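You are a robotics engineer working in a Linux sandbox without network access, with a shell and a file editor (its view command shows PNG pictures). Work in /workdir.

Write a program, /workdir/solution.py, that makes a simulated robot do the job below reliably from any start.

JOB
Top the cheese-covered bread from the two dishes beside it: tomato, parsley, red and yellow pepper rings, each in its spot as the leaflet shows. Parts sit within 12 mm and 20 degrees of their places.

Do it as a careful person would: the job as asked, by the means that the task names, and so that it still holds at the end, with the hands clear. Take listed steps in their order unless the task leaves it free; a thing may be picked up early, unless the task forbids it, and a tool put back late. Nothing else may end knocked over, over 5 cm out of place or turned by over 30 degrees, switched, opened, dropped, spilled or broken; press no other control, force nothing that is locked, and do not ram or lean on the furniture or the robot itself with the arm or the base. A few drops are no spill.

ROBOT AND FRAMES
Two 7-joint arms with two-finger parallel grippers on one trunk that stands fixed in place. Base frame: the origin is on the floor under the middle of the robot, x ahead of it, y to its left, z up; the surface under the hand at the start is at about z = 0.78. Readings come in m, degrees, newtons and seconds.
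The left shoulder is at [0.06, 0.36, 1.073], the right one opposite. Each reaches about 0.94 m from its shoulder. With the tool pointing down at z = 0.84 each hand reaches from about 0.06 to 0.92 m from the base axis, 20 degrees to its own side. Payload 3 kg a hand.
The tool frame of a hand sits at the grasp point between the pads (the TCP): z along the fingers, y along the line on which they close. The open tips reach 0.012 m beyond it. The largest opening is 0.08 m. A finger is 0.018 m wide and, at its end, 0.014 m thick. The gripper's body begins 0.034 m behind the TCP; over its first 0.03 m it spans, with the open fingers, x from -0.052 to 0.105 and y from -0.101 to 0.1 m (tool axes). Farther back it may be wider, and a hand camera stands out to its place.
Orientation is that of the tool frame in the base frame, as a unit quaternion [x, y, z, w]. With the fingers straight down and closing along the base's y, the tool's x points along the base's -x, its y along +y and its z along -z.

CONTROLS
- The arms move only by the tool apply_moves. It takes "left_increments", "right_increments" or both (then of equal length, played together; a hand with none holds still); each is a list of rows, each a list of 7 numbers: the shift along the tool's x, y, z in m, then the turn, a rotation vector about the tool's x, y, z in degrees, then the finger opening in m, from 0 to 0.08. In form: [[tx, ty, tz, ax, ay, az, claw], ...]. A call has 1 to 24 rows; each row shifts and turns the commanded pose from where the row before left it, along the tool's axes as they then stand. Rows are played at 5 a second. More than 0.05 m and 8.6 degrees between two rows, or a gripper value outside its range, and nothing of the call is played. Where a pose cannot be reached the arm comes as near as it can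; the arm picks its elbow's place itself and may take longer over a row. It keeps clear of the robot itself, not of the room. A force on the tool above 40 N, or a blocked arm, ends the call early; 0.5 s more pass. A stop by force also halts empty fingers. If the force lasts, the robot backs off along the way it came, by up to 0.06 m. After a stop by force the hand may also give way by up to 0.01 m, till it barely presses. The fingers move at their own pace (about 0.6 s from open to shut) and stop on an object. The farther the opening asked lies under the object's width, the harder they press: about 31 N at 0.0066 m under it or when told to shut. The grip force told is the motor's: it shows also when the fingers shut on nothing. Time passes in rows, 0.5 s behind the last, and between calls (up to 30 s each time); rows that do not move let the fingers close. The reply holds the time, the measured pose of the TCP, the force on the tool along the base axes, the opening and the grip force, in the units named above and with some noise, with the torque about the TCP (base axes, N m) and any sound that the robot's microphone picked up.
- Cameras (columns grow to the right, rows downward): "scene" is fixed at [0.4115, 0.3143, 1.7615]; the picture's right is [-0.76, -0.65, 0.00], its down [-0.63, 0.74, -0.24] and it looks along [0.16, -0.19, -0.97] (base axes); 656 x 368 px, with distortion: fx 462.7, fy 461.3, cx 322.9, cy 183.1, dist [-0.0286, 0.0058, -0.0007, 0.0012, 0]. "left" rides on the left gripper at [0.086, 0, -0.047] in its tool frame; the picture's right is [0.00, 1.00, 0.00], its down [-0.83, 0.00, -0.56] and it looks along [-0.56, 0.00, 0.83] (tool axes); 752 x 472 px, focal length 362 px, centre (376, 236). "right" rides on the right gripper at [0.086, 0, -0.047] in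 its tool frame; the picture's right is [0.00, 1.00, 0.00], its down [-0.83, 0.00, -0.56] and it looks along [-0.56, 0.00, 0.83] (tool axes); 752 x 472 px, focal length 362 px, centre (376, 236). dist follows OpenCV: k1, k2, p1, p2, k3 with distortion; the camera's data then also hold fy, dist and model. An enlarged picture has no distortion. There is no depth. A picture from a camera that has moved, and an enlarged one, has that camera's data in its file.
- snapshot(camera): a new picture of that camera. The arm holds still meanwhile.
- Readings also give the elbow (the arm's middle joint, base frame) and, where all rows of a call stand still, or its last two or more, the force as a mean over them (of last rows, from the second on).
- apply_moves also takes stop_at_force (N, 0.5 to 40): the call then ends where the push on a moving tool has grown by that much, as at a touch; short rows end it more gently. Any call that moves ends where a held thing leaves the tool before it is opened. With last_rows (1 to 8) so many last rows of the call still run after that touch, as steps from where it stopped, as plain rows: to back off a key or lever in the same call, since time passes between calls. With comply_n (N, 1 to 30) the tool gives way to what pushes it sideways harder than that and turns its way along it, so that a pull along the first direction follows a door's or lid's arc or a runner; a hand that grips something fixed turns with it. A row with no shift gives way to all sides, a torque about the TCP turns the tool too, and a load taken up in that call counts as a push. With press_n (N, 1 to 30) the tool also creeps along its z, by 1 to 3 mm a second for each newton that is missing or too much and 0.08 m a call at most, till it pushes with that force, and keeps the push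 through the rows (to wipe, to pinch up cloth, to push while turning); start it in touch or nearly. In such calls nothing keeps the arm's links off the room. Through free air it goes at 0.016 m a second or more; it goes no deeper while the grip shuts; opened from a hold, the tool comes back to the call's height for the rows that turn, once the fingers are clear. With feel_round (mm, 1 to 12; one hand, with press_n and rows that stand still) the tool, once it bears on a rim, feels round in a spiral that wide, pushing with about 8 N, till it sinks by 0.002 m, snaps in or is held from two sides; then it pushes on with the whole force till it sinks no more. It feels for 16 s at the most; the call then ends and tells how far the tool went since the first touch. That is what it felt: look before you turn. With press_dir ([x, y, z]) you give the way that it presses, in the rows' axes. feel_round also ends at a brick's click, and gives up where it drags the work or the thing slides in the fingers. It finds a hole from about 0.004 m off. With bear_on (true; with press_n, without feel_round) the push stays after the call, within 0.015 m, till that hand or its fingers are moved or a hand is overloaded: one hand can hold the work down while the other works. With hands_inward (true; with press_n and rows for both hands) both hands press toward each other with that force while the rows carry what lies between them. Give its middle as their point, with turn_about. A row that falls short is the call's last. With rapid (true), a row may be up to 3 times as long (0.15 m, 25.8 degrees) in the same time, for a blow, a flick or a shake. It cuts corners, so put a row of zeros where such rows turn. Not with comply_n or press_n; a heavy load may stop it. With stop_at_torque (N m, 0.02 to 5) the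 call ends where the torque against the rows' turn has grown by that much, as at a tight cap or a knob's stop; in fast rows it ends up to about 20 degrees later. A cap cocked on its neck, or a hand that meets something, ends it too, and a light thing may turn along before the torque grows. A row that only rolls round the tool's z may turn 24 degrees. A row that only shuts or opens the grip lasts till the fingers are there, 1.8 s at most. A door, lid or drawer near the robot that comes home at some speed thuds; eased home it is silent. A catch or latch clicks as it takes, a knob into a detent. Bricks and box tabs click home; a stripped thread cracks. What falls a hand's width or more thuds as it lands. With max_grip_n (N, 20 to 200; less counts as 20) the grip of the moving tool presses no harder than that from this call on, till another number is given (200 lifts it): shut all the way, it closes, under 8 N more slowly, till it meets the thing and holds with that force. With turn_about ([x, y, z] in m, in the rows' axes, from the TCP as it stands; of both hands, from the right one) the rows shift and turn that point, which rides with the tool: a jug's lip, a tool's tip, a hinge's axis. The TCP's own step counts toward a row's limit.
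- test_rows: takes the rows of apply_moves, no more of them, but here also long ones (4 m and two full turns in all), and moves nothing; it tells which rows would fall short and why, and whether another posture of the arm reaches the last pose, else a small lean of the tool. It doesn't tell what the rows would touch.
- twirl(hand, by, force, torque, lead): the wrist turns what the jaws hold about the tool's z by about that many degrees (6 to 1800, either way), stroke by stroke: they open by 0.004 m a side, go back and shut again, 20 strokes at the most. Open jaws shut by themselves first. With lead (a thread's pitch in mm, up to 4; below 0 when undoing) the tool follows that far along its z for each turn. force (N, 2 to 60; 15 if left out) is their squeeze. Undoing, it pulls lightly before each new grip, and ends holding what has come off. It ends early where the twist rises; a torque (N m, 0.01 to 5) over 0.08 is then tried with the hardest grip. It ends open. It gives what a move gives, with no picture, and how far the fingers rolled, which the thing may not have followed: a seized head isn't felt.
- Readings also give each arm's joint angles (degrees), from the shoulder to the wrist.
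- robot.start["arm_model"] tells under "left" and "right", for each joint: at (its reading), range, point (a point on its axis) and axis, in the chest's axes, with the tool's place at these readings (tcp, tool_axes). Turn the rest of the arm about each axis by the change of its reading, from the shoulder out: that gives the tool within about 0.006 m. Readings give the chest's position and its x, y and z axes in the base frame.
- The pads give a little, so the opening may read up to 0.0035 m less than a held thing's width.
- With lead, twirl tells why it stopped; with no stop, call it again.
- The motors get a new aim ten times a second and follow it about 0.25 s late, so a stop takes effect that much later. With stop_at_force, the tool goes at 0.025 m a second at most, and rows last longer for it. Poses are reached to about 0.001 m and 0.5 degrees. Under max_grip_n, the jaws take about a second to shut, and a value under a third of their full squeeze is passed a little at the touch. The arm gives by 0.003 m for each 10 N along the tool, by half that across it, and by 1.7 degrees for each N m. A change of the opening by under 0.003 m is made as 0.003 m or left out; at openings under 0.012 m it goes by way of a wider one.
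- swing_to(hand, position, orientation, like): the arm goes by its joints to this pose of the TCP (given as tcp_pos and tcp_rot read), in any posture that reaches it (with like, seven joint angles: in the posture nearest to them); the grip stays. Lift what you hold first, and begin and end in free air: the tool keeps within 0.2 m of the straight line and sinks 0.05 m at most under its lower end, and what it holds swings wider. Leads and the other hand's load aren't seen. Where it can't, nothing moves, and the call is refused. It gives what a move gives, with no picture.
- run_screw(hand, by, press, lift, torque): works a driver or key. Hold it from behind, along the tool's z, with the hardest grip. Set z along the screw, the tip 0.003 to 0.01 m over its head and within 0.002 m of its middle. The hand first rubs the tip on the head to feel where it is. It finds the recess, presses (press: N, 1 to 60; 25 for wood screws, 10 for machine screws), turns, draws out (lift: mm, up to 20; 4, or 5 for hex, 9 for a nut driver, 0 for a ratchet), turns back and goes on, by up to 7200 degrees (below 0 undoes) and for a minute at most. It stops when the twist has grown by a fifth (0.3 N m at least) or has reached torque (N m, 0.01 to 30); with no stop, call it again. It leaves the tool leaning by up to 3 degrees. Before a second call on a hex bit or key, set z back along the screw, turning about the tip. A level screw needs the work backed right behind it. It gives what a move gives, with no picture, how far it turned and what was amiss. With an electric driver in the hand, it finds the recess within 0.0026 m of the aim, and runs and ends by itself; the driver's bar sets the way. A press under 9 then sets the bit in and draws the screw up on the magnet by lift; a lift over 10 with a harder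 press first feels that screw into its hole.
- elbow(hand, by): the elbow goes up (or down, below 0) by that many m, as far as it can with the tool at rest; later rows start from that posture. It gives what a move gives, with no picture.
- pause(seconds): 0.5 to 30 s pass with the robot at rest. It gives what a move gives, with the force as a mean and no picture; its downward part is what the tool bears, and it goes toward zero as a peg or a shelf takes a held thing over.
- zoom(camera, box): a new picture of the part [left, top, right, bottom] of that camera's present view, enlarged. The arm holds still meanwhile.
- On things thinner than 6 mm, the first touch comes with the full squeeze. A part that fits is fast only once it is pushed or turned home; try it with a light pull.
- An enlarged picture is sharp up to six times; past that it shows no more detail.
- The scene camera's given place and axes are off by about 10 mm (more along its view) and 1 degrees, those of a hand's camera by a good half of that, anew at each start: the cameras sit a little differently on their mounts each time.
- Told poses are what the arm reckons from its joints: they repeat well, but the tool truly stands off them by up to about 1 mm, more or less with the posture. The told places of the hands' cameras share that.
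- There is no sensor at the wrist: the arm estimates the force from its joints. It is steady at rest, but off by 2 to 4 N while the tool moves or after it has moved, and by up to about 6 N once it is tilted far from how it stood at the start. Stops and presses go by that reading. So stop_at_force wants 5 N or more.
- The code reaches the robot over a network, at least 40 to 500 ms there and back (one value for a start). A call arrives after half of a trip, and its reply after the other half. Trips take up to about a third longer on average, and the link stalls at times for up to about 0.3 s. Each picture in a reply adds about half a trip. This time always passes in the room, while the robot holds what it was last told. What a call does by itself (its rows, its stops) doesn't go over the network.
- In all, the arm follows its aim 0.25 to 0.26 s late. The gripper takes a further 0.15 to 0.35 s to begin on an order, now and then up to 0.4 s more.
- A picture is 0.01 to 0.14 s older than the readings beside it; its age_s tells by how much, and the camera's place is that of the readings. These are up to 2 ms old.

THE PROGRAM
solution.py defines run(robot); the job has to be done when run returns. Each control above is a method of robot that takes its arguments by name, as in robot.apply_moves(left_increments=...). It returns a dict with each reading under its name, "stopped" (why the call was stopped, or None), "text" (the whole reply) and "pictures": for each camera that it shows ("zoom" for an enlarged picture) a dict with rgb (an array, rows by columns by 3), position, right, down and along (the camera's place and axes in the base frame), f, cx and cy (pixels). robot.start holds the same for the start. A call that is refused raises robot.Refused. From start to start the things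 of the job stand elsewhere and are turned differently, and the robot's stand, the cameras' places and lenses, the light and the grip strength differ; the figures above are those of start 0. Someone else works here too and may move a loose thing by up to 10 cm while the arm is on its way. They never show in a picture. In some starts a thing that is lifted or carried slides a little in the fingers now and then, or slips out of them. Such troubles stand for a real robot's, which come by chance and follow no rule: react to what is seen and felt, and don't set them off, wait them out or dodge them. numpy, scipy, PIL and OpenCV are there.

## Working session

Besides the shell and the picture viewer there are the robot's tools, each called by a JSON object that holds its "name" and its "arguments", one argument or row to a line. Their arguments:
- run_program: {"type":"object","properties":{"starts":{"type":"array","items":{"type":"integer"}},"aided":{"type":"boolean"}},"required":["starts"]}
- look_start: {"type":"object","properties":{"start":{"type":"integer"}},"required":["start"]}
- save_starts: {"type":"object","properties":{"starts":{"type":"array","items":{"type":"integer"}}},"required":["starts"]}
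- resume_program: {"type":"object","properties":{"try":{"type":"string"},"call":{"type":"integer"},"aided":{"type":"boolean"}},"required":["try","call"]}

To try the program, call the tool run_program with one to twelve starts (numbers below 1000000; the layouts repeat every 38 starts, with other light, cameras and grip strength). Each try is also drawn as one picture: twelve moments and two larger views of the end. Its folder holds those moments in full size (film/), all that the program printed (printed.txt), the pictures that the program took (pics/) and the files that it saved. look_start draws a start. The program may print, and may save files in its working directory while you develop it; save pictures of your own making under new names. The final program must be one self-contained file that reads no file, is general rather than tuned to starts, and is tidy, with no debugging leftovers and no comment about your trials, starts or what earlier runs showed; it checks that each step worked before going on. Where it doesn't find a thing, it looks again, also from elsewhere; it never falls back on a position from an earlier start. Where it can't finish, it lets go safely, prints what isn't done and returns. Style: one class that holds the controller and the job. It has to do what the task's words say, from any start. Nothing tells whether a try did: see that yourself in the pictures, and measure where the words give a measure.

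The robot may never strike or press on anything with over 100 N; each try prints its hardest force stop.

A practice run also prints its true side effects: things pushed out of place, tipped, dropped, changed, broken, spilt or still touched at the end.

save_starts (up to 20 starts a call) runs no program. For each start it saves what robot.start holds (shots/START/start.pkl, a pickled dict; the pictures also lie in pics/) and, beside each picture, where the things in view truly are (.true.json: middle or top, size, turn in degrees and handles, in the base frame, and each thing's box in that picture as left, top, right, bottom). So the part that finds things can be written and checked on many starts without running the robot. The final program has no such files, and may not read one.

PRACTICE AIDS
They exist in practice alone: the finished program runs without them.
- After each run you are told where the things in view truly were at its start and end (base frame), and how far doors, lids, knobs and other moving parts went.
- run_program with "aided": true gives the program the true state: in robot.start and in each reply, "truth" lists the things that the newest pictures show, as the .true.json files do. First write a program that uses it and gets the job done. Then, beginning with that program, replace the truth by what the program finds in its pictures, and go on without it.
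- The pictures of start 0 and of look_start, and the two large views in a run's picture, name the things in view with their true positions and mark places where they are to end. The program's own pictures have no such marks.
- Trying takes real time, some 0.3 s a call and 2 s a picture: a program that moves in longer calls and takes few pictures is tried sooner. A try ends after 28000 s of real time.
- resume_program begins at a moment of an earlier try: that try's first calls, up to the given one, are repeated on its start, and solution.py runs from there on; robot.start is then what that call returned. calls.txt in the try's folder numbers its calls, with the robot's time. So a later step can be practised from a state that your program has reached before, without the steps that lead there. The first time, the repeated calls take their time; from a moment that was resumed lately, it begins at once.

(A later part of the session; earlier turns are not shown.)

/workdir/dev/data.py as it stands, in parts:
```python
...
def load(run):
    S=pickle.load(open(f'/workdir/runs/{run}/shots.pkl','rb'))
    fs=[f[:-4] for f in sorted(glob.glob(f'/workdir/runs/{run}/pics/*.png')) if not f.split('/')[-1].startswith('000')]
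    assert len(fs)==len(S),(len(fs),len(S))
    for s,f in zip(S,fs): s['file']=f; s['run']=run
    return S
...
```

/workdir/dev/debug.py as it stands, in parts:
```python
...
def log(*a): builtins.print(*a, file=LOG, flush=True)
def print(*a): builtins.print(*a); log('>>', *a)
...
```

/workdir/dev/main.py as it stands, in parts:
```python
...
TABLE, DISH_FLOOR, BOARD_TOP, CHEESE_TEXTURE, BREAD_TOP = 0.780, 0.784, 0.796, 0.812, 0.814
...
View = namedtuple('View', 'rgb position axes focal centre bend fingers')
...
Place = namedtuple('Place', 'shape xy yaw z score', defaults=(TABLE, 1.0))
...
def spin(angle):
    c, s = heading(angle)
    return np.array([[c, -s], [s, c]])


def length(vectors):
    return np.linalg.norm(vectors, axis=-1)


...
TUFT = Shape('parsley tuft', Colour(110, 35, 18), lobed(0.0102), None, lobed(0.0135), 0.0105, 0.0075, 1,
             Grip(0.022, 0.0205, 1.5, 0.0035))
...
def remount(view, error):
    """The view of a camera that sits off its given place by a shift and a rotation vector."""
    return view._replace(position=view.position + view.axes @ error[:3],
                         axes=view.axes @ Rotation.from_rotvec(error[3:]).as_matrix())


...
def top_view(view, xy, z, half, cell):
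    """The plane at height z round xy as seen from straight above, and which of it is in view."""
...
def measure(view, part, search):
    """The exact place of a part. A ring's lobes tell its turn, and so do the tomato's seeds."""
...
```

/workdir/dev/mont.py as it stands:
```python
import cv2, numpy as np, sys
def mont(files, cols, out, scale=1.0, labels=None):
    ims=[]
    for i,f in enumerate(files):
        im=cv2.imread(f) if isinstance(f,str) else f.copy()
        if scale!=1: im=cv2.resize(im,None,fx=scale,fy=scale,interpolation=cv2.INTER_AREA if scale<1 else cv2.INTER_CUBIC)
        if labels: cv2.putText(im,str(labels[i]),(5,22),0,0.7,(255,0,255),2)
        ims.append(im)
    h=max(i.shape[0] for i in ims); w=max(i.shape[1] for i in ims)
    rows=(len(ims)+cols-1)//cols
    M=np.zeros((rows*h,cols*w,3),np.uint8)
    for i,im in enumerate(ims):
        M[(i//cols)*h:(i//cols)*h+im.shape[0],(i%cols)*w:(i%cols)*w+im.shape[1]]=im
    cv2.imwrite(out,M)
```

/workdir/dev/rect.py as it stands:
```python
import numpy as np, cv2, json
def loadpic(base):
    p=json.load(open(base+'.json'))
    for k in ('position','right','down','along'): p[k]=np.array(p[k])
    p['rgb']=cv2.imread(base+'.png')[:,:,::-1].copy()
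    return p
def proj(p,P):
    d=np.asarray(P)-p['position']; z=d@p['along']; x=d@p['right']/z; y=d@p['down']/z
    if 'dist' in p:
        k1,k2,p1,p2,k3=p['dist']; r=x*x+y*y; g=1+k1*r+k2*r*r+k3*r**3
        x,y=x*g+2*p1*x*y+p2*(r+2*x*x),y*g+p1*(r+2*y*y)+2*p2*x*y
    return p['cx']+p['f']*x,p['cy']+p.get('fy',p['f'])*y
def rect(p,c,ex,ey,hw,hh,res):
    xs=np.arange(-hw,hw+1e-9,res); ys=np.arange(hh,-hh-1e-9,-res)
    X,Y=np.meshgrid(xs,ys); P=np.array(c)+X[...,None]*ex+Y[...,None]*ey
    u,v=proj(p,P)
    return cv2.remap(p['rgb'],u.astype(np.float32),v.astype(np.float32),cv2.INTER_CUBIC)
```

```bash
cd /workdir && cat runs/021_start8/log.txt | cut -c1-190; ls runs/021_start8
```

```text
survey call 7 t 13.5 left
   view 11 [ 0.308  0.388  1.086  6.687 10.238]
   view 14 [0.34  0.396 1.016 7.268 9.901]
   view 17 [  0.348   0.379   0.955 -57.885  10.227]
   view 20 [ 0.352  0.422  0.904 61.897 10.099]
   view 23 [ 0.341  0.395  1.015  7.154 10.129]
  mount [-4.632 -2.616 -2.224] [-0.117  0.072 -0.092]
   view 26 [ 0.323  0.392  1.085  6.895 10.11 ]
   view 30 [ 0.34   0.642  1.014 45.209  9.715]
   view 34 [  0.336   0.164   1.017 -35.401   9.945]
   tuftzoom 35 parsle [288.4 203.6] y0 z0.784 s0.78
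   tuftzoom 36 parsle [349.4  96.6] y0 z0.784 s0.77
   tuftzoom 37 parsle [276.4  98.6] y0 z0.784 s0.75
   tuftzoom 38 parsle [361.4 199.6] y0 z0.784 s0.75
     bread [336.4 390.6] y270 z0.796 s0.81 [0. 0.] 0
     board [336.4 390.6] y90 z0.780 s0.61 [0. 0.] 0
     leafle [490.4 294.9] y268 z0.780 s0.75 [ 94.4 154.9] -1
     dish [330.6 644.6] y81 z0.780 s0.70 [-253.9   -8. ] -8
     dish [320.4 147.6] y84 z0.780 s0.79 [243.1 -13.8] -6
     parsle [287.9 203.6] y0 z0.784 s0.87 [187.4 -46.9] 0
     green  [289.3 598.1] y96 z0.784 s0.86 [-207.1  -48.9] -54
     yellow [294.2 651.9] y96 z0.784 s0.85 [-260.9  -44.5] -54
     yellow [358.  588.7] y108 z0.784 s0.85 [-198.3   19.9] -42
     red pe [364.7 640.7] y32 z0.784 s0.86 [-250.3   26.1] 2
     parsle [276.4  97.6] y0 z0.784 s0.87 [293.5 -57.5] 0
     parsle [362.8 199.7] y0 z0.784 s0.84 [190.7  28.1] 0
     red pe [303.9 700.8] y24 z0.784 s0.86 [-309.9  -35.2] -6
     tomato [354.  148.1] y6 z0.784 s0.84 [242.3  19.7] -23
     parsle [350.3  96.2] y0 z0.784 s0.87 [294.3  16.4] 0
     green  [375.1 690.1] y44 z0.784 s0.84 [-299.9   36.1] 14
tomato slice (0, 0) call 39 t 43.6
   take 0.8 [  0.356   0.147   0.8   -23.592  12.   ] put 1.6 [ 0.339  0.391  0.83  -0.5   12.   ] shift [0. 0.] tests 11 | was tomato [354.  148.1] y6 z0.784 s0.84
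     saw 42 tomato [352.8 147.7] y7 z0.784 s0.84 diff [-1.2 -0.4] 1
     down [ 0.  -0.3 -0.3] [2.9, 1.0, -1.2]
     ask 28.29 gap 28.5 F 1.2
      STOP 46 stopped in row 1 (left hand): the held thing left the tool; the commanded pose is now the measured one
     saw 49 tomato [334.7 391.8] y29 z0.838 s0.75 diff [-1.6  0.8] -1
     load F 1.1 [0. 0. 1.]
     down [0.3 0.4 0.4] [0.8, -0.6, -0.8]
     ask 34.00 gap 34.4 F 0.1
     saw 54 tomato [336.8 390.6] y29 z0.814 s0.84 diff [0.4 0. ] 0
red pepper ring (-0.033, 0.033) call 54 t 64.7
   take 0.0 [ 0.365  0.641  0.798 24.5    0.   ] put 1.2 [ 0.37   0.423  0.828 22.     0.   ] shift [-0.  0.] tests 12 | was red pe [364.7 640.7] y32 z0.784 s0.86
     saw 57 red pe [364.7 639.9] y32 z0.784 s0.84 diff [ 0.  -0.8] 0
     down [-0.1  0.4  0.1] [2.1, -0.5, -1.2]
     ask 30.69 gap 31.4 F 2.3
     saw 63 red pe [366.9 421.7] y32 z0.839 s0.83 diff [-2.  -1.2] 2
     load F 2.7 [0. 0. 1.]
     down [ 0.6  0.8 -0.2] [-0.4, -0.2, -0.2]
     ask 35.00 gap 35.3 F 0.1
     saw 68 red pe [369.3 424.1] y28 z0.814 s0.83 diff [-0.4  0.8] -2
red pepper ring (0.033, -0.033) call 68 t 83.7
   take 0.8 [ 0.306  0.702  0.8   46.5   12.   ] put 3.6 [ 0.305  0.36   0.83  52.    12.   ] shift [0. 0.] tests 13 | was red pe [303.9 700.8] y24 z0.784 s0.86
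     saw 71 red pe [303.5 699.6] y24 z0.784 s0.86 diff [-0.4 -1.2] 0
     down [-0.6  0.1  0.5] [1.3, 2.5, -1.3]
     ask 30.59 gap 30.9 F 1.4
     saw 77 red pe [302.5 356.9] y24 z0.838 s0.72 diff [ 0.4 -2. ] -6
     load F 2.1 [0. 0. 1.]
     down [-0.3  0.3  0.6] [0.4, 1.0, -0.7]
     ask 35.00 gap 34.9 F 0.0
     saw 82 red pe [303.9 357.1] y32 z0.814 s0.83 diff [ 0.8 -0.8] 2
yellow pepper ring (0.033, 0.033) call 82 t 103.6
   take 0.0 [ 0.294  0.652  0.798 51.     0.   ] put 1.4 [  0.369   0.357   0.828 -15.5     0.   ] shift [ 0. -0.] tests 14 | was yellow [294.2 651.9] y96 z0.784 s0.85
     saw 85 yellow [293.4 650.7] y100 z0.784 s0.81 diff [-0.8 -1.2] 4
     down [0.1 0.3 0.6] [1.1, 0.2, -1.1]
     ask 31.19 gap 31.4 F 1.2
     saw 91 yellow [365.1 357.4] y32 z0.838 s0.77 diff [-3.2  0.4] 2
     load F 1.3 [0.1 0.3 2.9]
     down [ 0.3 -0.1  0.3] [2.3, 0.8, -0.3]
     ask 35.00 gap 35.4 F 0.0
     saw 96 yellow [370.7 356.9] y28 z0.814 s0.86 diff [ 1.6 -0.4] -2
yellow pepper ring (-0.033, -0.033) call 96 t 124.0
   take 1.2 [ 0.358  0.593  0.8   85.5   20.   ] put 1.9 [ 0.308  0.424  0.83   7.    20.   ] shift [0. 0.] tests 15 | was yellow [358.  588.7] y108 z0.784 s0.85
     saw 99 yellow [358.  587.5] y108 z0.784 s0.82 diff [ 0.  -1.2] 0
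     down [ 0.1 -0.2 -0.4] [0.5, 2.0, -0.4]
     ask 30.69 gap 31.0 F 1.2
     saw 105 yellow [302.8 423.8] y32 z0.839 s0.77 diff [-0.4 -0.4] 2
     load F 1.3 [0. 0. 1.]
     down [ 0.2 -0.4 -0.4] [1.0, 2.6, -1.2]
     ask 35.00 gap 35.0 F 0.1
     saw 110 yellow [303.3 423.5] y28 z0.814 s0.84 diff [-0.4 -0.4] -2
parsley tuft (0, 0.0395) call 110 t 144.1
   take 0.0 [  0.276   0.098   0.799 -90.      0.   ] put 5.3 [  0.382   0.39    0.829 -90.5     0.   ] shift [-0.  6.] tests 16 | was parsle [276.4  97.6] y0 z0.784 s0.87
     saw 113 parsle [275.6  97.6] y0 z0.784 s0.83 diff [-0.8  0. ] 0
     down [ 0.  -0.1  0.1] [0.9, 2.2, 0.7]
     ask 20.29 gap 20.8 F 2.3
     saw 119 parsle [382.1 392.4] y270 z0.838 s0.69 diff [-0.8  1.6] 0
     load F 2.6 [0. 0. 1.]
     down [-0.1  0.7  0. ] [0.8, 0.1, -1.9]
     ask 25.00 gap 24.8 F 0.1
     saw 125 parsle [381.9 391.8] y270 z0.814 s0.80 diff [0.  1.6] 0
parsley tuft (0, -0.0395) call 125 t 165.7
   take 1.6 [ 0.356  0.098  0.802 15.    26.   ] put 7.6 [ 0.292  0.397  0.832 82.    26.   ] shift [ 0. -6.] tests 17 | was parsle [350.3  96.2] y0 z0.784 s0.87
     saw 128 parsle [349.5  94.2] y0 z0.784 s0.86 diff [-0.8 -2. ] 0
     down [ 0.2 -0.   0.8] [1.8, 1.1, 0.7]
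     ask 21.09 gap 21.6 F 3.1
     saw 134 parsle [290.8 390. ] y270 z0.837 s0.73 diff [ 0.4 -0.8] 0
     load F 2.4 [0. 0. 1.]
     down [-0.8 -0.7  0.3] [0.7, 1.3, -1.2]
     ask 25.00 gap 24.6 F 0.1
     saw 139 parsle [290.9 390.6] y270 z0.814 s0.80 diff [ 0.  -0.4] 0
parsley tuft (-0.04, 0) call 139 t 187.1
   take 1.3 [ 0.292  0.203  0.802 -7.5   20.   ] put 3.6 [ 0.341  0.437  0.832 -0.5   20.   ] shift [-6.  0.] tests 18 | was parsle [287.9 203.6] y0 z0.784 s0.87
     saw 142 parsle [285.9 203.2] y0 z0.784 s0.84 diff [-2.  -0.4] 0
     down [ 0.2 -0.2  0.2] [1.6, 1.3, -0.4]
     ask 20.86 gap 21.2 F 2.1
     saw 148 parsle [336.5 435.9] y270 z0.839 s0.74 diff [-1.2 -1.2] 0
     load F 1.6 [0. 0. 1.]
     down [-0.2  0.   0.1] [0.3, 0.7, -0.7]
     ask 25.00 gap 25.2 F 0.0
     saw 153 parsle [337.2 435.8] y270 z0.814 s0.81 diff [ 0.4 -0.8] 0
parsley tuft (0.04, 0) call 153 t 207.4
   take 0.8 [  0.364   0.198   0.801 -60.     12.   ] put 4.1 [ 0.339  0.345  0.831 -0.5   12.   ] shift [ 6. -0.] tests 19 | was parsle [362.8 199.7] y0 z0.784 s0.84
     saw 156 parsle [361.6 200.5] y0 z0.784 s0.80 diff [-1.2  0.8] 0
     down [ 0.   0.2 -0. ] [1.0, 0.7, 0.4]
     ask 20.42 gap 21.5 F 3.6
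     saw 162 parsle [333.8 345.3] y270 z0.838 s0.72 diff [-2.8 -0.4] 0
     load F 3.5 [0. 0. 1.]
     down [-0.2 -0.4  0.2] [1.6, 2.1, -1.0]
     ask 25.00 gap 25.4 F 0.1
     saw 167 parsle [334.8 343.8] y270 z0.814 s0.79 diff [-1.2 -0.8] 0
survey call 167 t 226.0 left
   view 170 [ 0.32   0.389  1.085  6.256 10.248]
     bread [336.4 390.6] y268 z0.796 s0.43 [0. 0.] 0
     board [336.4 390.6] y90 z0.780 s0.62 [0. 0.] 2
     leafle [490.4 296.9] y268 z0.780 s0.75 [ 89.6 156.4] 0
     dish [330.6 644.6] y81 z0.780 s0.70 [-253.8  -12.5] -8
     dish [320.4 147.6] y84 z0.780 s0.79 [243.3  -9.6] -4
     parsle [291.6 393.1] y0 z0.814 s0.85 [ -1.3 -44.9] 0
     tomato [338.4 391.7] y29 z0.814 s0.86 [-1.2  2. ] 1
     yellow [305.  424.8] y28 z0.814 s0.83 [-33.3 -32.3] 0
     red pe [304.1 359.1] y32 z0.814 s0.79 [ 32.3 -31.5] 4
     parsle [336.1 345.3] y0 z0.814 s0.81 [45.3  0.9] 0
     parsle [339.7 437.1] y0 z0.814 s0.82 [-46.5   2.1] 0
     yellow [371.  358.2] y28 z0.814 s0.82 [31.5 35.5] 0
     red pe [370.6 425.3] y32 z0.814 s0.77 [-35.6  33.3] 4
     parsle [381.8 391.2] y0 z0.814 s0.70 [-1.8 45.4] 0
>> The bread is topped as the leaflet shows.
end call 173 t 234.3 tests 21
calls.txt
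cams.pkl
film
film.png
log.txt
pics
printed.txt
solution.py
```

View /workdir/runs/021_start8/film.png

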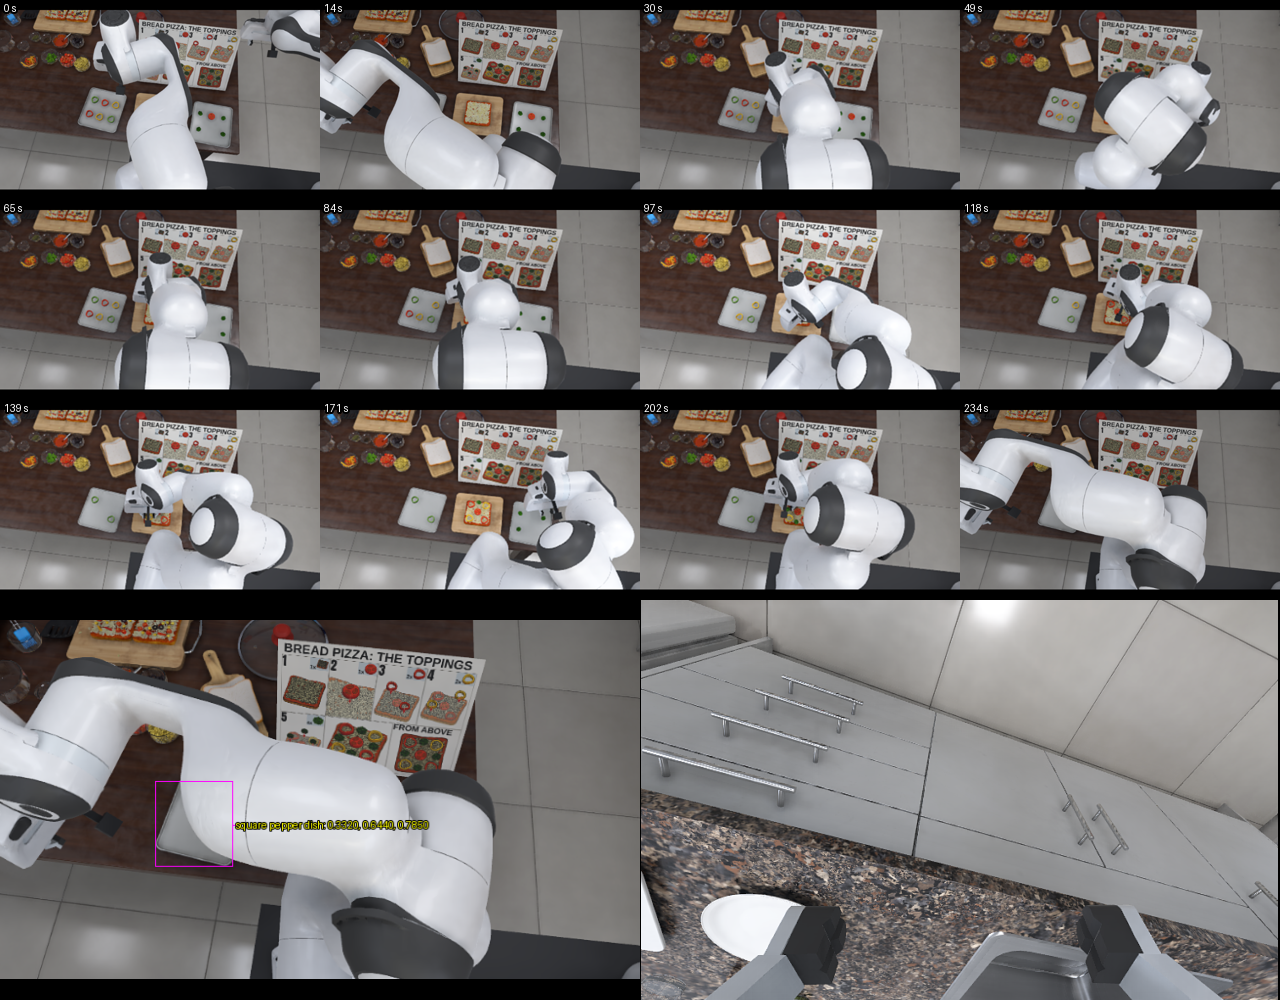

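```bash
cd /workdir && cat > dev/tuft.py <<'E'
import sys,re,json,pickle,glob; sys.path.insert(0,'dev')
from main import *
from mont import mont
from rect import loadpic
def getview(run,n,cam='left'):
    mounts,whites=pickle.load(open(f'{run}/cams.pkl','rb'))
    f=glob.glob(f'{run}/pics/{n:03d}_*.png')[0][:-4]; p=loadpic(f)
    v=View((p['rgb']/whites[cam]).astype(np.float32),p['position'],np.array([p[a] for a in('right','down','along')]).T,np.array([p['f']]*2),np.array([p['cx'],p['cy']]),0,.32)
    return remount(v,mounts[cam])
def truth(k):
    out=[]
    for c in('scene','left','right'): out+=json.load(open(f'shots/{k%38}/pics/000_{c}.true.json'))['things']
    return out
def tufts(runs):
    for run in runs:
        k=int(run.split('start')[1]); L=open(run+'/log.txt').read(); tr=[t for t in truth(k) if 'tuft' in t['name']]
        ms=re.findall(r'tuftzoom (\d+) parsle \[\s*([-\d.]+)\s+([-\d.]+)',L)[:4]
        for n,x,y in ms:
            xy=np.array([float(x),float(y)])/1000; t=[t for t in tr if length(xy-t['centre'][:2])<.008]
            if t: yield run,getview(run,int(n)),getview(run,int(ms[-1][0])+1),xy,t[0]['yaw']
if __name__=='__main__':
    ims=[]
    for run,v,v2,xy,yaw in tufts(sys.argv[1:]):
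        p=measure(v,Place(TUFT,xy,0,DISH_FLOOR),.005)
        im,_=top_view(v,p.xy,DISH_FLOOR+.008,120,.00013)
        im=cv2.warpAffine(im,cv2.getRotationMatrix2D((120,120),yaw,1),(241,241))[::-1]
        ims.append(np.clip(im*1.5,0,255).astype(np.uint8)[...,::-1].copy()); print(run,yaw,((v.position[:2]-xy)@spin(yaw)/(v.position[2]-.79)).round(2),v.focal[0],v2.focal[0])
    mont(ims,4,'dev/a.png',1.5)
E
python dev/tuft.py runs/021_start0 runs/021_start8
```

```text
Traceback (most recent call last):
  File "/workdir/dev/tuft.py", line 23, in <module>
    for run,v,v2,xy,yaw in tufts(sys.argv[1:]):
                           ~~~~~^^^^^^^^^^^^^^
  File "/workdir/dev/tuft.py", line 20, in tufts
    if t: yield run,getview(run,int(n)),getview(run,int(ms[-1][0])+1),xy,t[0]['yaw']
                    ~~~~~~~^^^^^^^^^^^^
  File "/workdir/dev/tuft.py", line 7, in getview
    f=glob.glob(f'{run}/pics/{n:03d}_*.png')[0][:-4]; p=loadpic(f)
      ~~~~~~~~~~~~~~~~~~~~~~~~~~~~~~~~~~~~~~^^^
IndexError: list index out of range
```

View /workdir/dev/a.png

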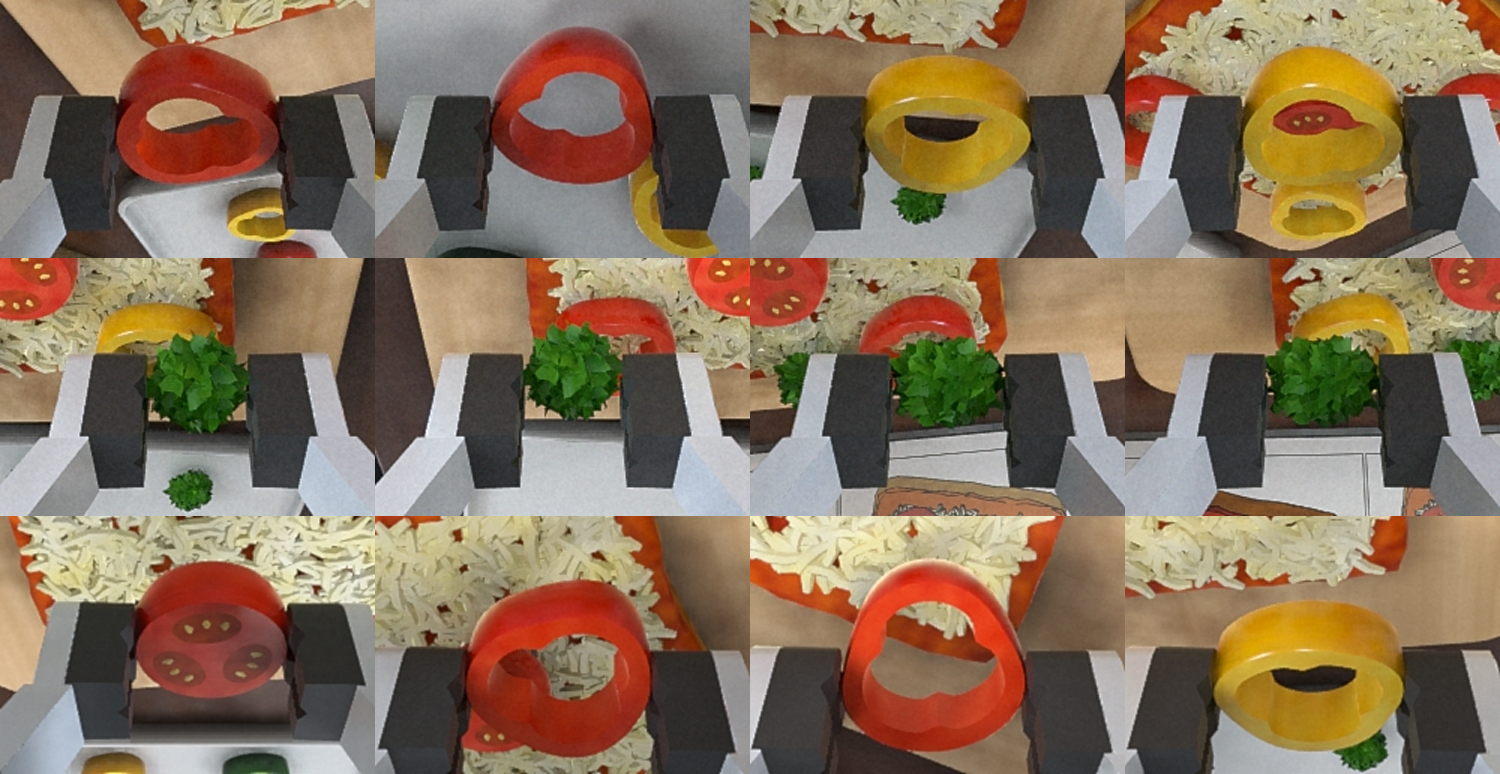

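```bash
cd /workdir; ls; ls dev runs; cat dev/build.sh; cat dev/debug.py
```

```text
__pycache__
dev
pics
runs
shots
solution.py
start0
dev:
a.png
aided.py
b.png
build.sh
core.py
data.py
debug.py
gl.py
griptest.py
hook_tuft.py
lib.py
main.py
mont.py
rect.py
scene0.png
scene1.png
t1.py
t2.py
t3.py
t4.py
t5.py
t6.py
t7.py
t8.py
tuft.py

runs:
003_start10
003_start23
004_start0
005_start0
006_start23
006_start8
007_start0
008_start0
008_start7
009_start0
009_start13
009_start14
009_start7
010_start0
011_start0
012_start0
013_start0
013_start14
013_start16
013_start7
014_start0
014_start14
014_start16
014_start38
014_start45
014_start51
014_start52
014_start53
014_start54
014_start7
015_start14
015_start16
015_start38
015_start45
015_start54
016_start0
017_start14
017_start38
017_start45
017_start54
018_start0
018_start14
018_start54
019_start12
019_start19
019_start23
019_start3
019_start5
019_start8
020_start8
021_start0
021_start8
#!/bin/bash
# usage: build.sh [hookfile]
cd /workdir; python - "$1" <<'P'
import sys
hook=open(sys.argv[1]).read().strip() if sys.argv[1] else 'pass'
open('solution.py','w').write(open('dev/main.py').read()+open('dev/debug.py').read().replace('HOOK',hook))
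P
python -m py_compile solution.py


import builtins, pickle, time, traceback
LOG = open('log.txt', 'w')
def log(*a): builtins.print(*a, file=LOG, flush=True)
def print(*a): builtins.print(*a); log('>>', *a)
def fmt(p): return '%s %s y%.0f z%.3f s%.2f' % (p.shape.name[:6], (p.xy * 1000).round(1), p.yaw, p.z, p.score)
np.set_printoptions(precision=3, suppress=True, linewidth=200)
class Spy:
    def __init__(s, r): s.r = r; s.n = 0; s.tests = 0
    def __getattr__(s, k):
        v = getattr(s.r, k)
        if k in ('start', 'Refused'): return v
        def f(**a):
            s.n += 1; o = v(**a)
            if k == 'test_rows':
                s.tests += 1
                if 'short' in o['text']: log('      no:', o['text'][o['text'].find('short'):][:150])
            if o.get('stopped'): log('      STOP', s.n, o['stopped'])
            return o
        return f
class Debug(PizzaJob):
    def survey(s):
        log('survey call', s.robot.n, 't', s.readings['clock'], s.hand); super().survey()
        for p in [s.bread, s.board, s.leaflet] + s.dishes + s.parts: log('    ', fmt(p), (to_local(s.bread, p.xy) * 1000).round(1), round(wrap(p.yaw - s.bread.yaw, p.shape.period)))
    def calibrate(s):
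        super().calibrate(); log('  mount', s.mounts[s.hand][:3] * 1000, np.degrees(s.mounts[s.hand][3:]))
    def look_down(s, xy, height, turn=0):
        v = super().look_down(xy, height, turn); log('   view', s.robot.n, s.pose()); return v
    def plan(s, shape, spot):
        log(shape.name, spot, 'call', s.robot.n, 't', s.readings['clock'])
        w, a, b = super().plan(shape, spot)
        log('   take %.1f' % a.cost, a.pose, 'put %.1f' % b.cost, b.pose, 'shift', ((to_local(s.bread, b.place.xy) - spot) * 1000).round(), 'tests', s.robot.tests, '| was', fmt(a.place)); return w, a, b
    def set_fingers(s, o):
        super().set_fingers(o); log('     ask %.2f gap %.1f F %.1f' % (o * 1000, s.reading('finger_gap') * 1000, s.reading('grip_force')))
    def lower(s, p):
        super().lower(p); log('     down', ((s.pose() - p)[:3] * 1000).round(1), s.reading('ft_force'))
    def check_load(s, v, put):
        p = super().check_load(v, put); log('     load F %.1f' % s.reading('grip_force'), None if p is None else ((p - put.pose)[:3] * 1000).round(1)); return p
    def lay(s, shape, spot, slack):
        global measure
        m = measure
        def spy(view, part, search):
            r = m(view, part, search); log('     saw', s.robot.n, fmt(r), 'diff', ((r.xy - part.xy) * 1000).round(1), round(wrap(r.yaw - part.yaw, r.shape.period))); return r
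        measure = spy
        try: super().lay(shape, spot, slack)
        finally: measure = m
    HOOK
def run(robot):
    j = Debug(Spy(robot))
    try: j.run()
    except Exception: log(traceback.format_exc()); raise
    finally: log('end call', j.robot.n, 't', j.readings['clock'], 'tests', j.robot.tests); pickle.dump((j.mounts, j.whites), open('cams.pkl', 'wb'))
```

```bash
cd /workdir; sed -n 1,380p dev/main.py
```

```text
"""Tops the cheese-covered bread with tomato, pepper rings and parsley as the leaflet shows.

Lengths are in metres and angles in degrees. A pose of the hand is an array
[x, y, z, azimuth, lean]: the hand camera looks towards the azimuth, and the
lean tips the fingers back from it.
"""
from collections import Counter, namedtuple

import cv2
import numpy as np
from scipy.optimize import least_squares
from scipy.spatial.transform import Rotation

# Heights of the surfaces, and of the hand on its ways.
TABLE, DISH_FLOOR, BOARD_TOP, CHEESE_TEXTURE, BREAD_TOP = 0.780, 0.784, 0.796, 0.812, 0.814
LEAFLET_TOP, CLEAR_HEIGHT, PARK_HEIGHT = 1.045, 0.87, 1.15
HOVER, CARRY = 0.06, 0.024

# The robot: shoulders in the base frame, camera and hull in the tool frame.
SIDE = {'left': 1, 'right': -1}
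SHOULDER = {hand: np.array([0.06, 0.36 * side, 1.073]) for hand, side in SIDE.items()}
CAMERA = np.array([0.086, 0, -0.047])
SIGHT_LINE = np.array([-0.42, 0, 0.907])
FINGERS_IN_VIEW = 0.32
FINGER = np.array([[x, y] for x in np.linspace(-0.009, 0.009, 5) for y in (0, 0.007, 0.014)])
HULL = np.array([[x, y * side, z] for side in (1, -1) for x, y, z in (
    (0, 0.054, 0.012), (0.035, 0.101, -0.034), (-0.035, 0.101, -0.034), (-0.052, 0.05, -0.034),
    (0.105, 0.035, -0.034), (0.035, 0.105, -0.1), (-0.035, 0.105, -0.1), (0.06, 0.06, -0.25),
    (-0.06, 0.06, -0.25))])
LEANS = (0, 12, 20, 26)

View = namedtuple('View', 'rgb position axes focal centre bend fingers')
Colour = namedtuple('Colour', 'hue spread chroma')
Grip = namedtuple('Grip', 'width opening least_force tip_height')
Shape = namedtuple('Shape', 'name colour outline hole halo height depth period grip', defaults=(None,))
Place = namedtuple('Place', 'shape xy yaw z score', defaults=(TABLE, 1.0))
Hold = namedtuple('Hold', 'cost place pose')


def wrap(angle, period=360):
    return (angle + period / 2) % period - period / 2


def heading(angle):
    return np.stack([np.cos(np.radians(angle)), np.sin(np.radians(angle))], -1)


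def bearing(vector):
    return np.degrees(np.arctan2(vector[1], vector[0]))


def spin(angle):
    c, s = heading(angle)
    return np.array([[c, -s], [s, c]])


def length(vectors):
    return np.linalg.norm(vectors, axis=-1)


def to_base(place, points):
    return place.xy + np.asarray(points) @ spin(place.yaw).T


def to_local(place, points):
    return (np.asarray(points) - place.xy) @ spin(place.yaw)


def outside(place, points):
    """How far the points lie outside a rectangular thing; below zero inside it."""
    return (abs(to_local(place, points)) - place.shape.outline.max(0)).max(-1)


def tool_axes(pose):
    (c, s), (k, n) = heading(pose[3]), heading(pose[4])
    return np.array([[-c * k, -s, -c * n], [-s * k, c, -s * n], [n, 0, -k]])


def raised(pose, by):
    return pose + [0, 0, by, 0, 0]


def lobed(radius, lobe=0.0):
    angles = np.arange(0, 360, 5)
    return heading(angles) * (radius + lobe * heading(3 * angles)[:, :1])


def rounded(width, depth, corner):
    arc = heading(np.arange(2.5, 360, 5))
    return np.sign(arc) * (np.array([width, depth]) / 2 - corner) + corner * arc


# A shape has its colour (None: white) inside the outline, and lacks it in the hole and the halo.
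# The outline stands at the given height, reaches down by the depth and repeats with the period.
RING = lobed(0.0156, 0.0009), lobed(0.0113, 0.0012), lobed(0.0186, 0.0009), 0.009, 0.009, 120
RING_GRIP = Grip(0.032, 0.0307, 0.7, 0.002)
RED = Shape('red pepper ring', Colour(3, 13, 50), *RING, RING_GRIP)
YELLOW = Shape('yellow pepper ring', Colour(49, 12, 85), *RING, RING_GRIP)
GREEN = Shape('green pepper ring', Colour(105, 30, 22), *RING, RING_GRIP)
TOMATO = Shape('tomato slice', Colour(4, 17, 45), lobed(0.0152), None, lobed(0.018), 0.009, 0.008, 120,
               Grip(0.031, 0.0281, 0.7, 0.002))
TUFT = Shape('parsley tuft', Colour(110, 35, 18), lobed(0.0102), None, lobed(0.0135), 0.0105, 0.0075, 1,
             Grip(0.022, 0.0205, 1.5, 0.0035))
BREAD = Shape('bread', Colour(12, 17, 95), rounded(0.114, 0.11, 0.008), rounded(0.101, 0.097, 0.006),
              rounded(0.126, 0.122, 0.012), 0.014, 0.003, 90)
CHEESE = Shape('cheese', Colour(55, 14, 30), rounded(0.1, 0.096, 0.006), None,
               rounded(0.16, 0.156, 0.02), 0.016, 0, 90)
BOARD = Shape('board', Colour(33, 11, 55), rounded(0.218, 0.188, 0.02), None,
              rounded(0.238, 0.208, 0.03), 0.016, 0, 180)
DISH = Shape('dish', None, rounded(0.179, 0.189, 0.016), None, rounded(0.198, 0.208, 0.026), 0.011, 0, 180)
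LEAFLET = Shape('leaflet', None, rounded(0.42, 0.008, 0) + [0, 0.008], None,
                rounded(0.46, 0.016, 0) + [0, 0.004], 0, 0, 360)

# The leaflet's steps in their order, with the spots in the bread's frame (y towards the leaflet).
RECIPE = ((TOMATO, (0, 0)),
          (RED, (-0.033, 0.033)), (RED, (0.033, -0.033)),
          (YELLOW, (0.033, 0.033)), (YELLOW, (-0.033, -0.033)),
          (TUFT, (0, 0.0395)), (TUFT, (0, -0.0395)), (TUFT, (-0.04, 0)), (TUFT, (0.04, 0)))
DISH_SPOTS = ((-0.25, 0), (0.225, 0))


def white_of(rgb):
    """The colour cast of a picture, from its bright and nearly grey pixels."""
    pixels = rgb[::4, ::4].reshape(-1, 3).astype(float)
    pixels = pixels[(pixels.min(1) > 90) & (pixels.max(1) < 252)]
    ratios, white = np.log(pixels / pixels[:, 1:2]), np.zeros(3)
    for window in (0.2, 0.12, 0.08, 0.05):
        near = ratios[abs(ratios - white).max(1) < window]
        if len(near):
            white = np.median(near, 0)
    return np.exp(white)


def remount(view, error):
    """The view of a camera that sits off its given place by a shift and a rotation vector."""
    return view._replace(position=view.position + view.axes @ error[:3],
                         axes=view.axes @ Rotation.from_rotvec(error[3:]).as_matrix())


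def slopes(view, xy, z):
    """Directions (right and down per unit along the view) in which points appear."""
    local = (xy - view.position[:2]) @ view.axes[:2] + (z - view.position[2]) * view.axes[2]
    return np.clip(local[..., :2] / np.maximum(local[..., 2:], 1e-6), -2, 2)


def ground(view, slope, z):
    """Where those directions meet the height z."""
    rays = slope @ view.axes[:, :2].T + view.axes[:, 2]
    return view.position[:2] + rays[..., :2] * (z - view.position[2]) / rays[..., 2:]


def grid(half, cell):
    steps = np.arange(-half, half + 1) * cell
    return np.stack(np.meshgrid(steps, steps), -1)


def top_view(view, xy, z, half, cell):
    """The plane at height z round xy as seen from straight above, and which of it is in view."""
    slope = slopes(view, xy + grid(half, cell), z)
    pixels = view.centre + view.focal * slope * (1 + view.bend * (slope ** 2).sum(-1, keepdims=True))
    seen = ((pixels >= 0) & (pixels <= np.subtract(view.rgb.shape[1::-1], 1))).all(-1)
    image = cv2.remap(view.rgb, pixels.astype(np.float32), None, cv2.INTER_LINEAR)
    return cv2.GaussianBlur(image, (0, 0), 0.7), seen & (slope[..., 1] < view.fingers)


def tints(image, seen, colour):
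    """Maps of +1 where the colour is, -1 where it is not and 0 out of view: a strict and a lax one."""
    hue, saturation, value = cv2.split(cv2.cvtColor(image, cv2.COLOR_RGB2HSV))
    for level in (1.0, 0.5):
        if colour is None:
            fit = np.minimum((0.17 - saturation) / 0.05, (value - 60 - 70 * level) / 20)
        else:
            fit = np.minimum((colour.spread - abs(wrap(hue - colour.hue))) / 3,
                             (saturation * value / (colour.chroma * level) - 1) * 4)
        yield np.clip(fit, -1, 1) * seen


def stencil(shape, yaw, eye, cell):
    """Weights that score the silhouette of a shape, as seen from eye, against its surroundings."""
    shrink = eye[2] / (eye[2] + np.linspace(0, shape.depth, 5))
    half = int((length(shape.halo).max() + length(eye[:2]) * (1 - shrink[-1])) / cell) + 3

    def layers(outline):
        drawn = np.zeros((len(shrink), 2 * half + 1, 2 * half + 1), np.uint8)
        for layer, scale in zip(drawn, shrink):
            corners = (eye[:2] + (outline @ spin(yaw).T - eye[:2]) * scale) / cell + half
            cv2.fillPoly(layer, [np.round(corners * 16).astype(np.int32)], 1, shift=4)
        return drawn

    body = layers(shape.outline).any(0)
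    if shape.hole is not None:
        body &= ~layers(shape.hole).all(0)
    around = layers(shape.halo).any(0) & ~body
    return cv2.GaussianBlur((body / body.sum() - around / around.sum()).astype(np.float32) / 2, (0, 0), 1.2)


def matches(view, shape, xy, z, search, cell, yaws, count=1):
    """The best places, with scores up to 1, for a shape that stands at height z near xy."""
    stencils = [stencil(shape, yaw, view.position - [*xy, z + shape.height], cell) for yaw in yaws]
    steps = int(search / cell)
    maps = list(tints(*top_view(view, xy, z + shape.height, len(stencils[0]) // 2 + steps, cell), shape.colour))
    scores = np.array([np.max([cv2.matchTemplate(m, s, cv2.TM_CCORR) for m in maps], 0) for s in stencils])
    best, found = scores.max(0), []
    for _ in range(count):
        _, score, _, (column, row) = cv2.minMaxLoc(best)
        yaw = yaws[scores[:, row, column].argmax()]
        found.append(Place(shape, xy + (np.array([column, row]) - steps) * cell, yaw, z, score))
        cv2.circle(best, (column, row), int(1.5 * shape.outline.max() / cell), -1, -1)
    return found


def measure(view, part, search):
    """The exact place of a part. A ring's lobes tell its turn, and so do the tomato's seeds."""
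    yaws = np.arange(0, 120, 4) if part.shape.hole is not None else [part.yaw]
    part = matches(view, part.shape, part.xy, part.z, search, 0.0004, yaws)[0]
    if part.shape is TOMATO:
        image, _ = top_view(view, part.xy, part.z + TOMATO.height, 40, 0.0003)
        spots = grid(40, 0.0003) @ [1, 1j]
        seeds = (image[..., 1] - image[..., 2]) * np.exp(3j * np.angle(spots))
        part = part._replace(yaw=np.angle(seeds[abs(abs(spots) - 0.0088) < 0.002].mean(), deg=True) / 3)
    return part


def mount_error(views, xy):
    """The camera's true seat: the one that puts the cheese at the same place in all views."""
    marks, pairs = [], []
    for view in views:
        image, seen = top_view(view, xy, CHEESE_TEXTURE, 110, 0.0005)
        grey = cv2.normalize(image[..., 1], None, 0, 255, cv2.NORM_MINMAX, cv2.CV_8U)
        points, looks = cv2.SIFT_create(contrastThreshold=0.02).detectAndCompute(grey, seen.astype(np.uint8))
        if len(points) < 20:
            raise RuntimeError('the cheese is not in view')
        marks.append((view, xy + (cv2.KeyPoint_convert(points) - 110) * 0.0005, looks))
    for (first, p, p_looks), (second, q, q_looks) in zip(marks, marks[1:] + marks[:1]):
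        found = [a for a, b in cv2.BFMatcher().knnMatch(p_looks, q_looks, k=2) if a.distance < 0.8 * b.distance]
        if len(found) < 10:
            raise RuntimeError('the views of the cheese do not match')
        p, q = p[[m.queryIdx for m in found]], q[[m.trainIdx for m in found]]
        good = length(p - q - np.median(p - q, 0)) < 0.004
        pairs.append([(first, slopes(first, p[good], CHEESE_TEXTURE)),
                      (second, slopes(second, q[good], CHEESE_TEXTURE))])

    def gaps(error):
        return [np.subtract(*(ground(remount(view, error), slope, CHEESE_TEXTURE) for view, slope in pair))
                for pair in pairs]

    usual = np.array([0.005] * 3 + [0.01] * 3)
    error = least_squares(lambda e: np.append(np.vstack(gaps(e)), e / usual * 0.001), np.zeros(6),
                          loss='soft_l1', f_scale=0.0005, x_scale=usual).x
    if not all(len(gap) > 7 and np.median(length(gap)) < 0.001 for gap in gaps(error)):
        raise RuntimeError('the views of the cheese do not agree')
    return error


class PizzaJob:
    """The controller and the job. One hand works while the other is parked.

    A step that fails raises RuntimeError with the hand empty; the job then looks afresh and goes on.
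    """

    def __init__(self, robot):
        self.robot = robot
        self.readings = robot.start
        self.hand, self.opening, self.free_gaps = 'right', 0.08, []
        self.whites, self.mounts = {}, {}
        self.bread = self.board = self.leaflet = None
        self.dishes, self.parts = [], []
        self.viewpoint = 0

    # Moving the hand

    def reading(self, name):
        return self.readings[f'{self.hand}_{name}']

    def azimuth(self, xy, angle):
        """The angle as the wrist has to take it, within its range, when the hand is at xy."""
        middle = bearing(xy - SHOULDER[self.hand][:2]) - 45 * SIDE[self.hand]
        return middle + wrap(angle - middle)

    def pose(self):
        position, axes = np.array(self.reading('tcp_pos')), Rotation.from_quat(self.reading('tcp_rot')).as_matrix()
        return np.array([*position, self.azimuth(position[:2], bearing(axes[:, 1]) - 90),
                         np.degrees(np.arcsin(axes[2, 0]))])

    def rows(self, poses, step, turn):
        """Increments that lead straight from pose to pose."""
        start, rows = self.pose(), []
        position, axes = start[:3], Rotation.from_quat(self.reading('tcp_rot')).as_matrix()
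        for end in poses:
            count = int(max(length((end - start)[:3]) / step, length((end - start)[3:]) / turn)) + 1
            for pose in np.linspace(start, end, count + 1)[1:]:
                rotation = Rotation.from_matrix(axes.T @ tool_axes(pose)).as_rotvec(degrees=True)
                rows.append(np.r_[(pose[:3] - position) @ axes, rotation, self.opening].tolist())
                position, axes = pose[:3], tool_axes(pose)
            start = end
        return rows

    def play(self, rows, **options):
        """Plays the rows and tells whether all of them ran. Meeting something is a failure."""
        for first in range(0, len(rows), 24):
            self.readings = self.robot.apply_moves(**{f'{self.hand}_increments': rows[first:first + 24]}, **options)
            stopped = self.readings['stopped']
            if stopped and 'left the tool' not in stopped:
                raise RuntimeError(stopped)
            if stopped:
                return False
        self.free_gaps.append(self.reading('finger_gap'))
        return True

    def move(self, poses, step=0.04, within=0.006, **options):
        """Moves through the poses and makes sure that the hand has reached the last one."""
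        for _ in range(5):
            ended = self.play(self.rows(poses, step, 7) + [[0] * 6 + [self.opening]], **options)
            miss, poses = self.pose() - poses[-1], poses[-1:]
            if length(miss[:3]) < within and abs(miss[3:]).max() < 2:
                return
            if ended and length(miss[:3]) > 0.02:
                break
        raise RuntimeError('the hand did not get where it was sent')

    def set_fingers(self, opening):
        self.opening = float(opening)
        self.play([[0] * 6 + [self.opening]])

    def strain(self, pose):
        """A cost for a pose that is near the ends of the arm's reach or the wrist's range."""
        along = tool_axes(pose)[:, 2]
        wrist = pose[:3] - 0.207 * along - SHOULDER[self.hand]
        stretch = np.hypot(wrist @ along, length(np.cross(wrist, along)) - 0.088)
        twist = (pose[3] - bearing(pose[:3] - SHOULDER[self.hand])) * SIDE[self.hand]
        if not 0.18 < stretch < 0.712 or abs(twist + 45) > 152:
            return np.inf
        return max(0, stretch - 0.685) * 120 + max(0, 0.26 - stretch) * 40 + max(0, abs(twist) - 60) / 50

    def leaflet_gap(self, pose):
        """How far the hand stays from the leaning leaflet, or above it while its place is unknown."""
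        hull = pose[:3] + HULL @ tool_axes(pose).T
        gap = hull[:, 2] - LEAFLET_TOP
        if self.leaflet:
            x, y = to_local(self.leaflet, hull[:, :2]).T
            gap = np.max([gap, abs(x) - 0.24, 0.45 * (hull[:, 2] - TABLE) - 0.89 * y], 0)
        return gap.min()

    def route(self, goal, onward=()):
        """A way to the goal, up and round the shoulder, from which the onward poses are in reach."""
        shoulder = SHOULDER[self.hand][:2]

        def polar(pose, floor, reach):
            angle = bearing(pose[:2] - shoulder)
            return np.array([min(length(pose[:2] - shoulder), reach), angle, max(pose[2], floor), *pose[3:]])

        for floor, reach in ((CLEAR_HEIGHT, 1.0), (CLEAR_HEIGHT, 0.6), (0.95, 0.6), (1.12, 0.55)):
            swing = np.linspace(polar(self.pose(), floor, reach), polar(goal, floor, reach), 4)
            swing[1:3, 0] = np.maximum(swing[1:3, 0], 0.33)
            way = [np.r_[shoulder + radius * heading(angle), rest] for radius, angle, *rest in
                   (polar(self.pose(), CLEAR_HEIGHT, 1), *swing, polar(goal, CLEAR_HEIGHT, 1))] + [goal]
            way = [b for a, b in zip([self.pose()] + way, way) if abs(b - a).max() > 1e-4] or [goal]
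            gaps = [self.leaflet_gap(pose) for a, b in zip(way, way[1:]) for pose in np.linspace(a, b, 5)]
            if min(gaps, default=1) > 0.01:
                rows = self.rows(way + list(onward), 0.4, 90)
                if 'short' not in self.robot.test_rows(**{f'{self.hand}_increments': rows})['text']:
                    return way
        return None

    def park(self):
        angle = 70 * SIDE[self.hand]
        way = self.route(np.r_[SHOULDER[self.hand][:2] + 0.4 * heading(angle), PARK_HEIGHT, angle, 0])
        if not way:
            raise RuntimeError(f'the {self.hand} hand has no way out')
        self.move(way, within=0.02)

    def change_hands(self):
        """Parks the working hand and lets the other one work from now on."""
        self.park()
        self.hand, self.opening = 'left' if self.hand == 'right' else 'right', 0.08

    # Looking

    def look(self, camera=None, box=None):
        """A view by the working hand's camera, or another; enlarged if a box is given."""
```

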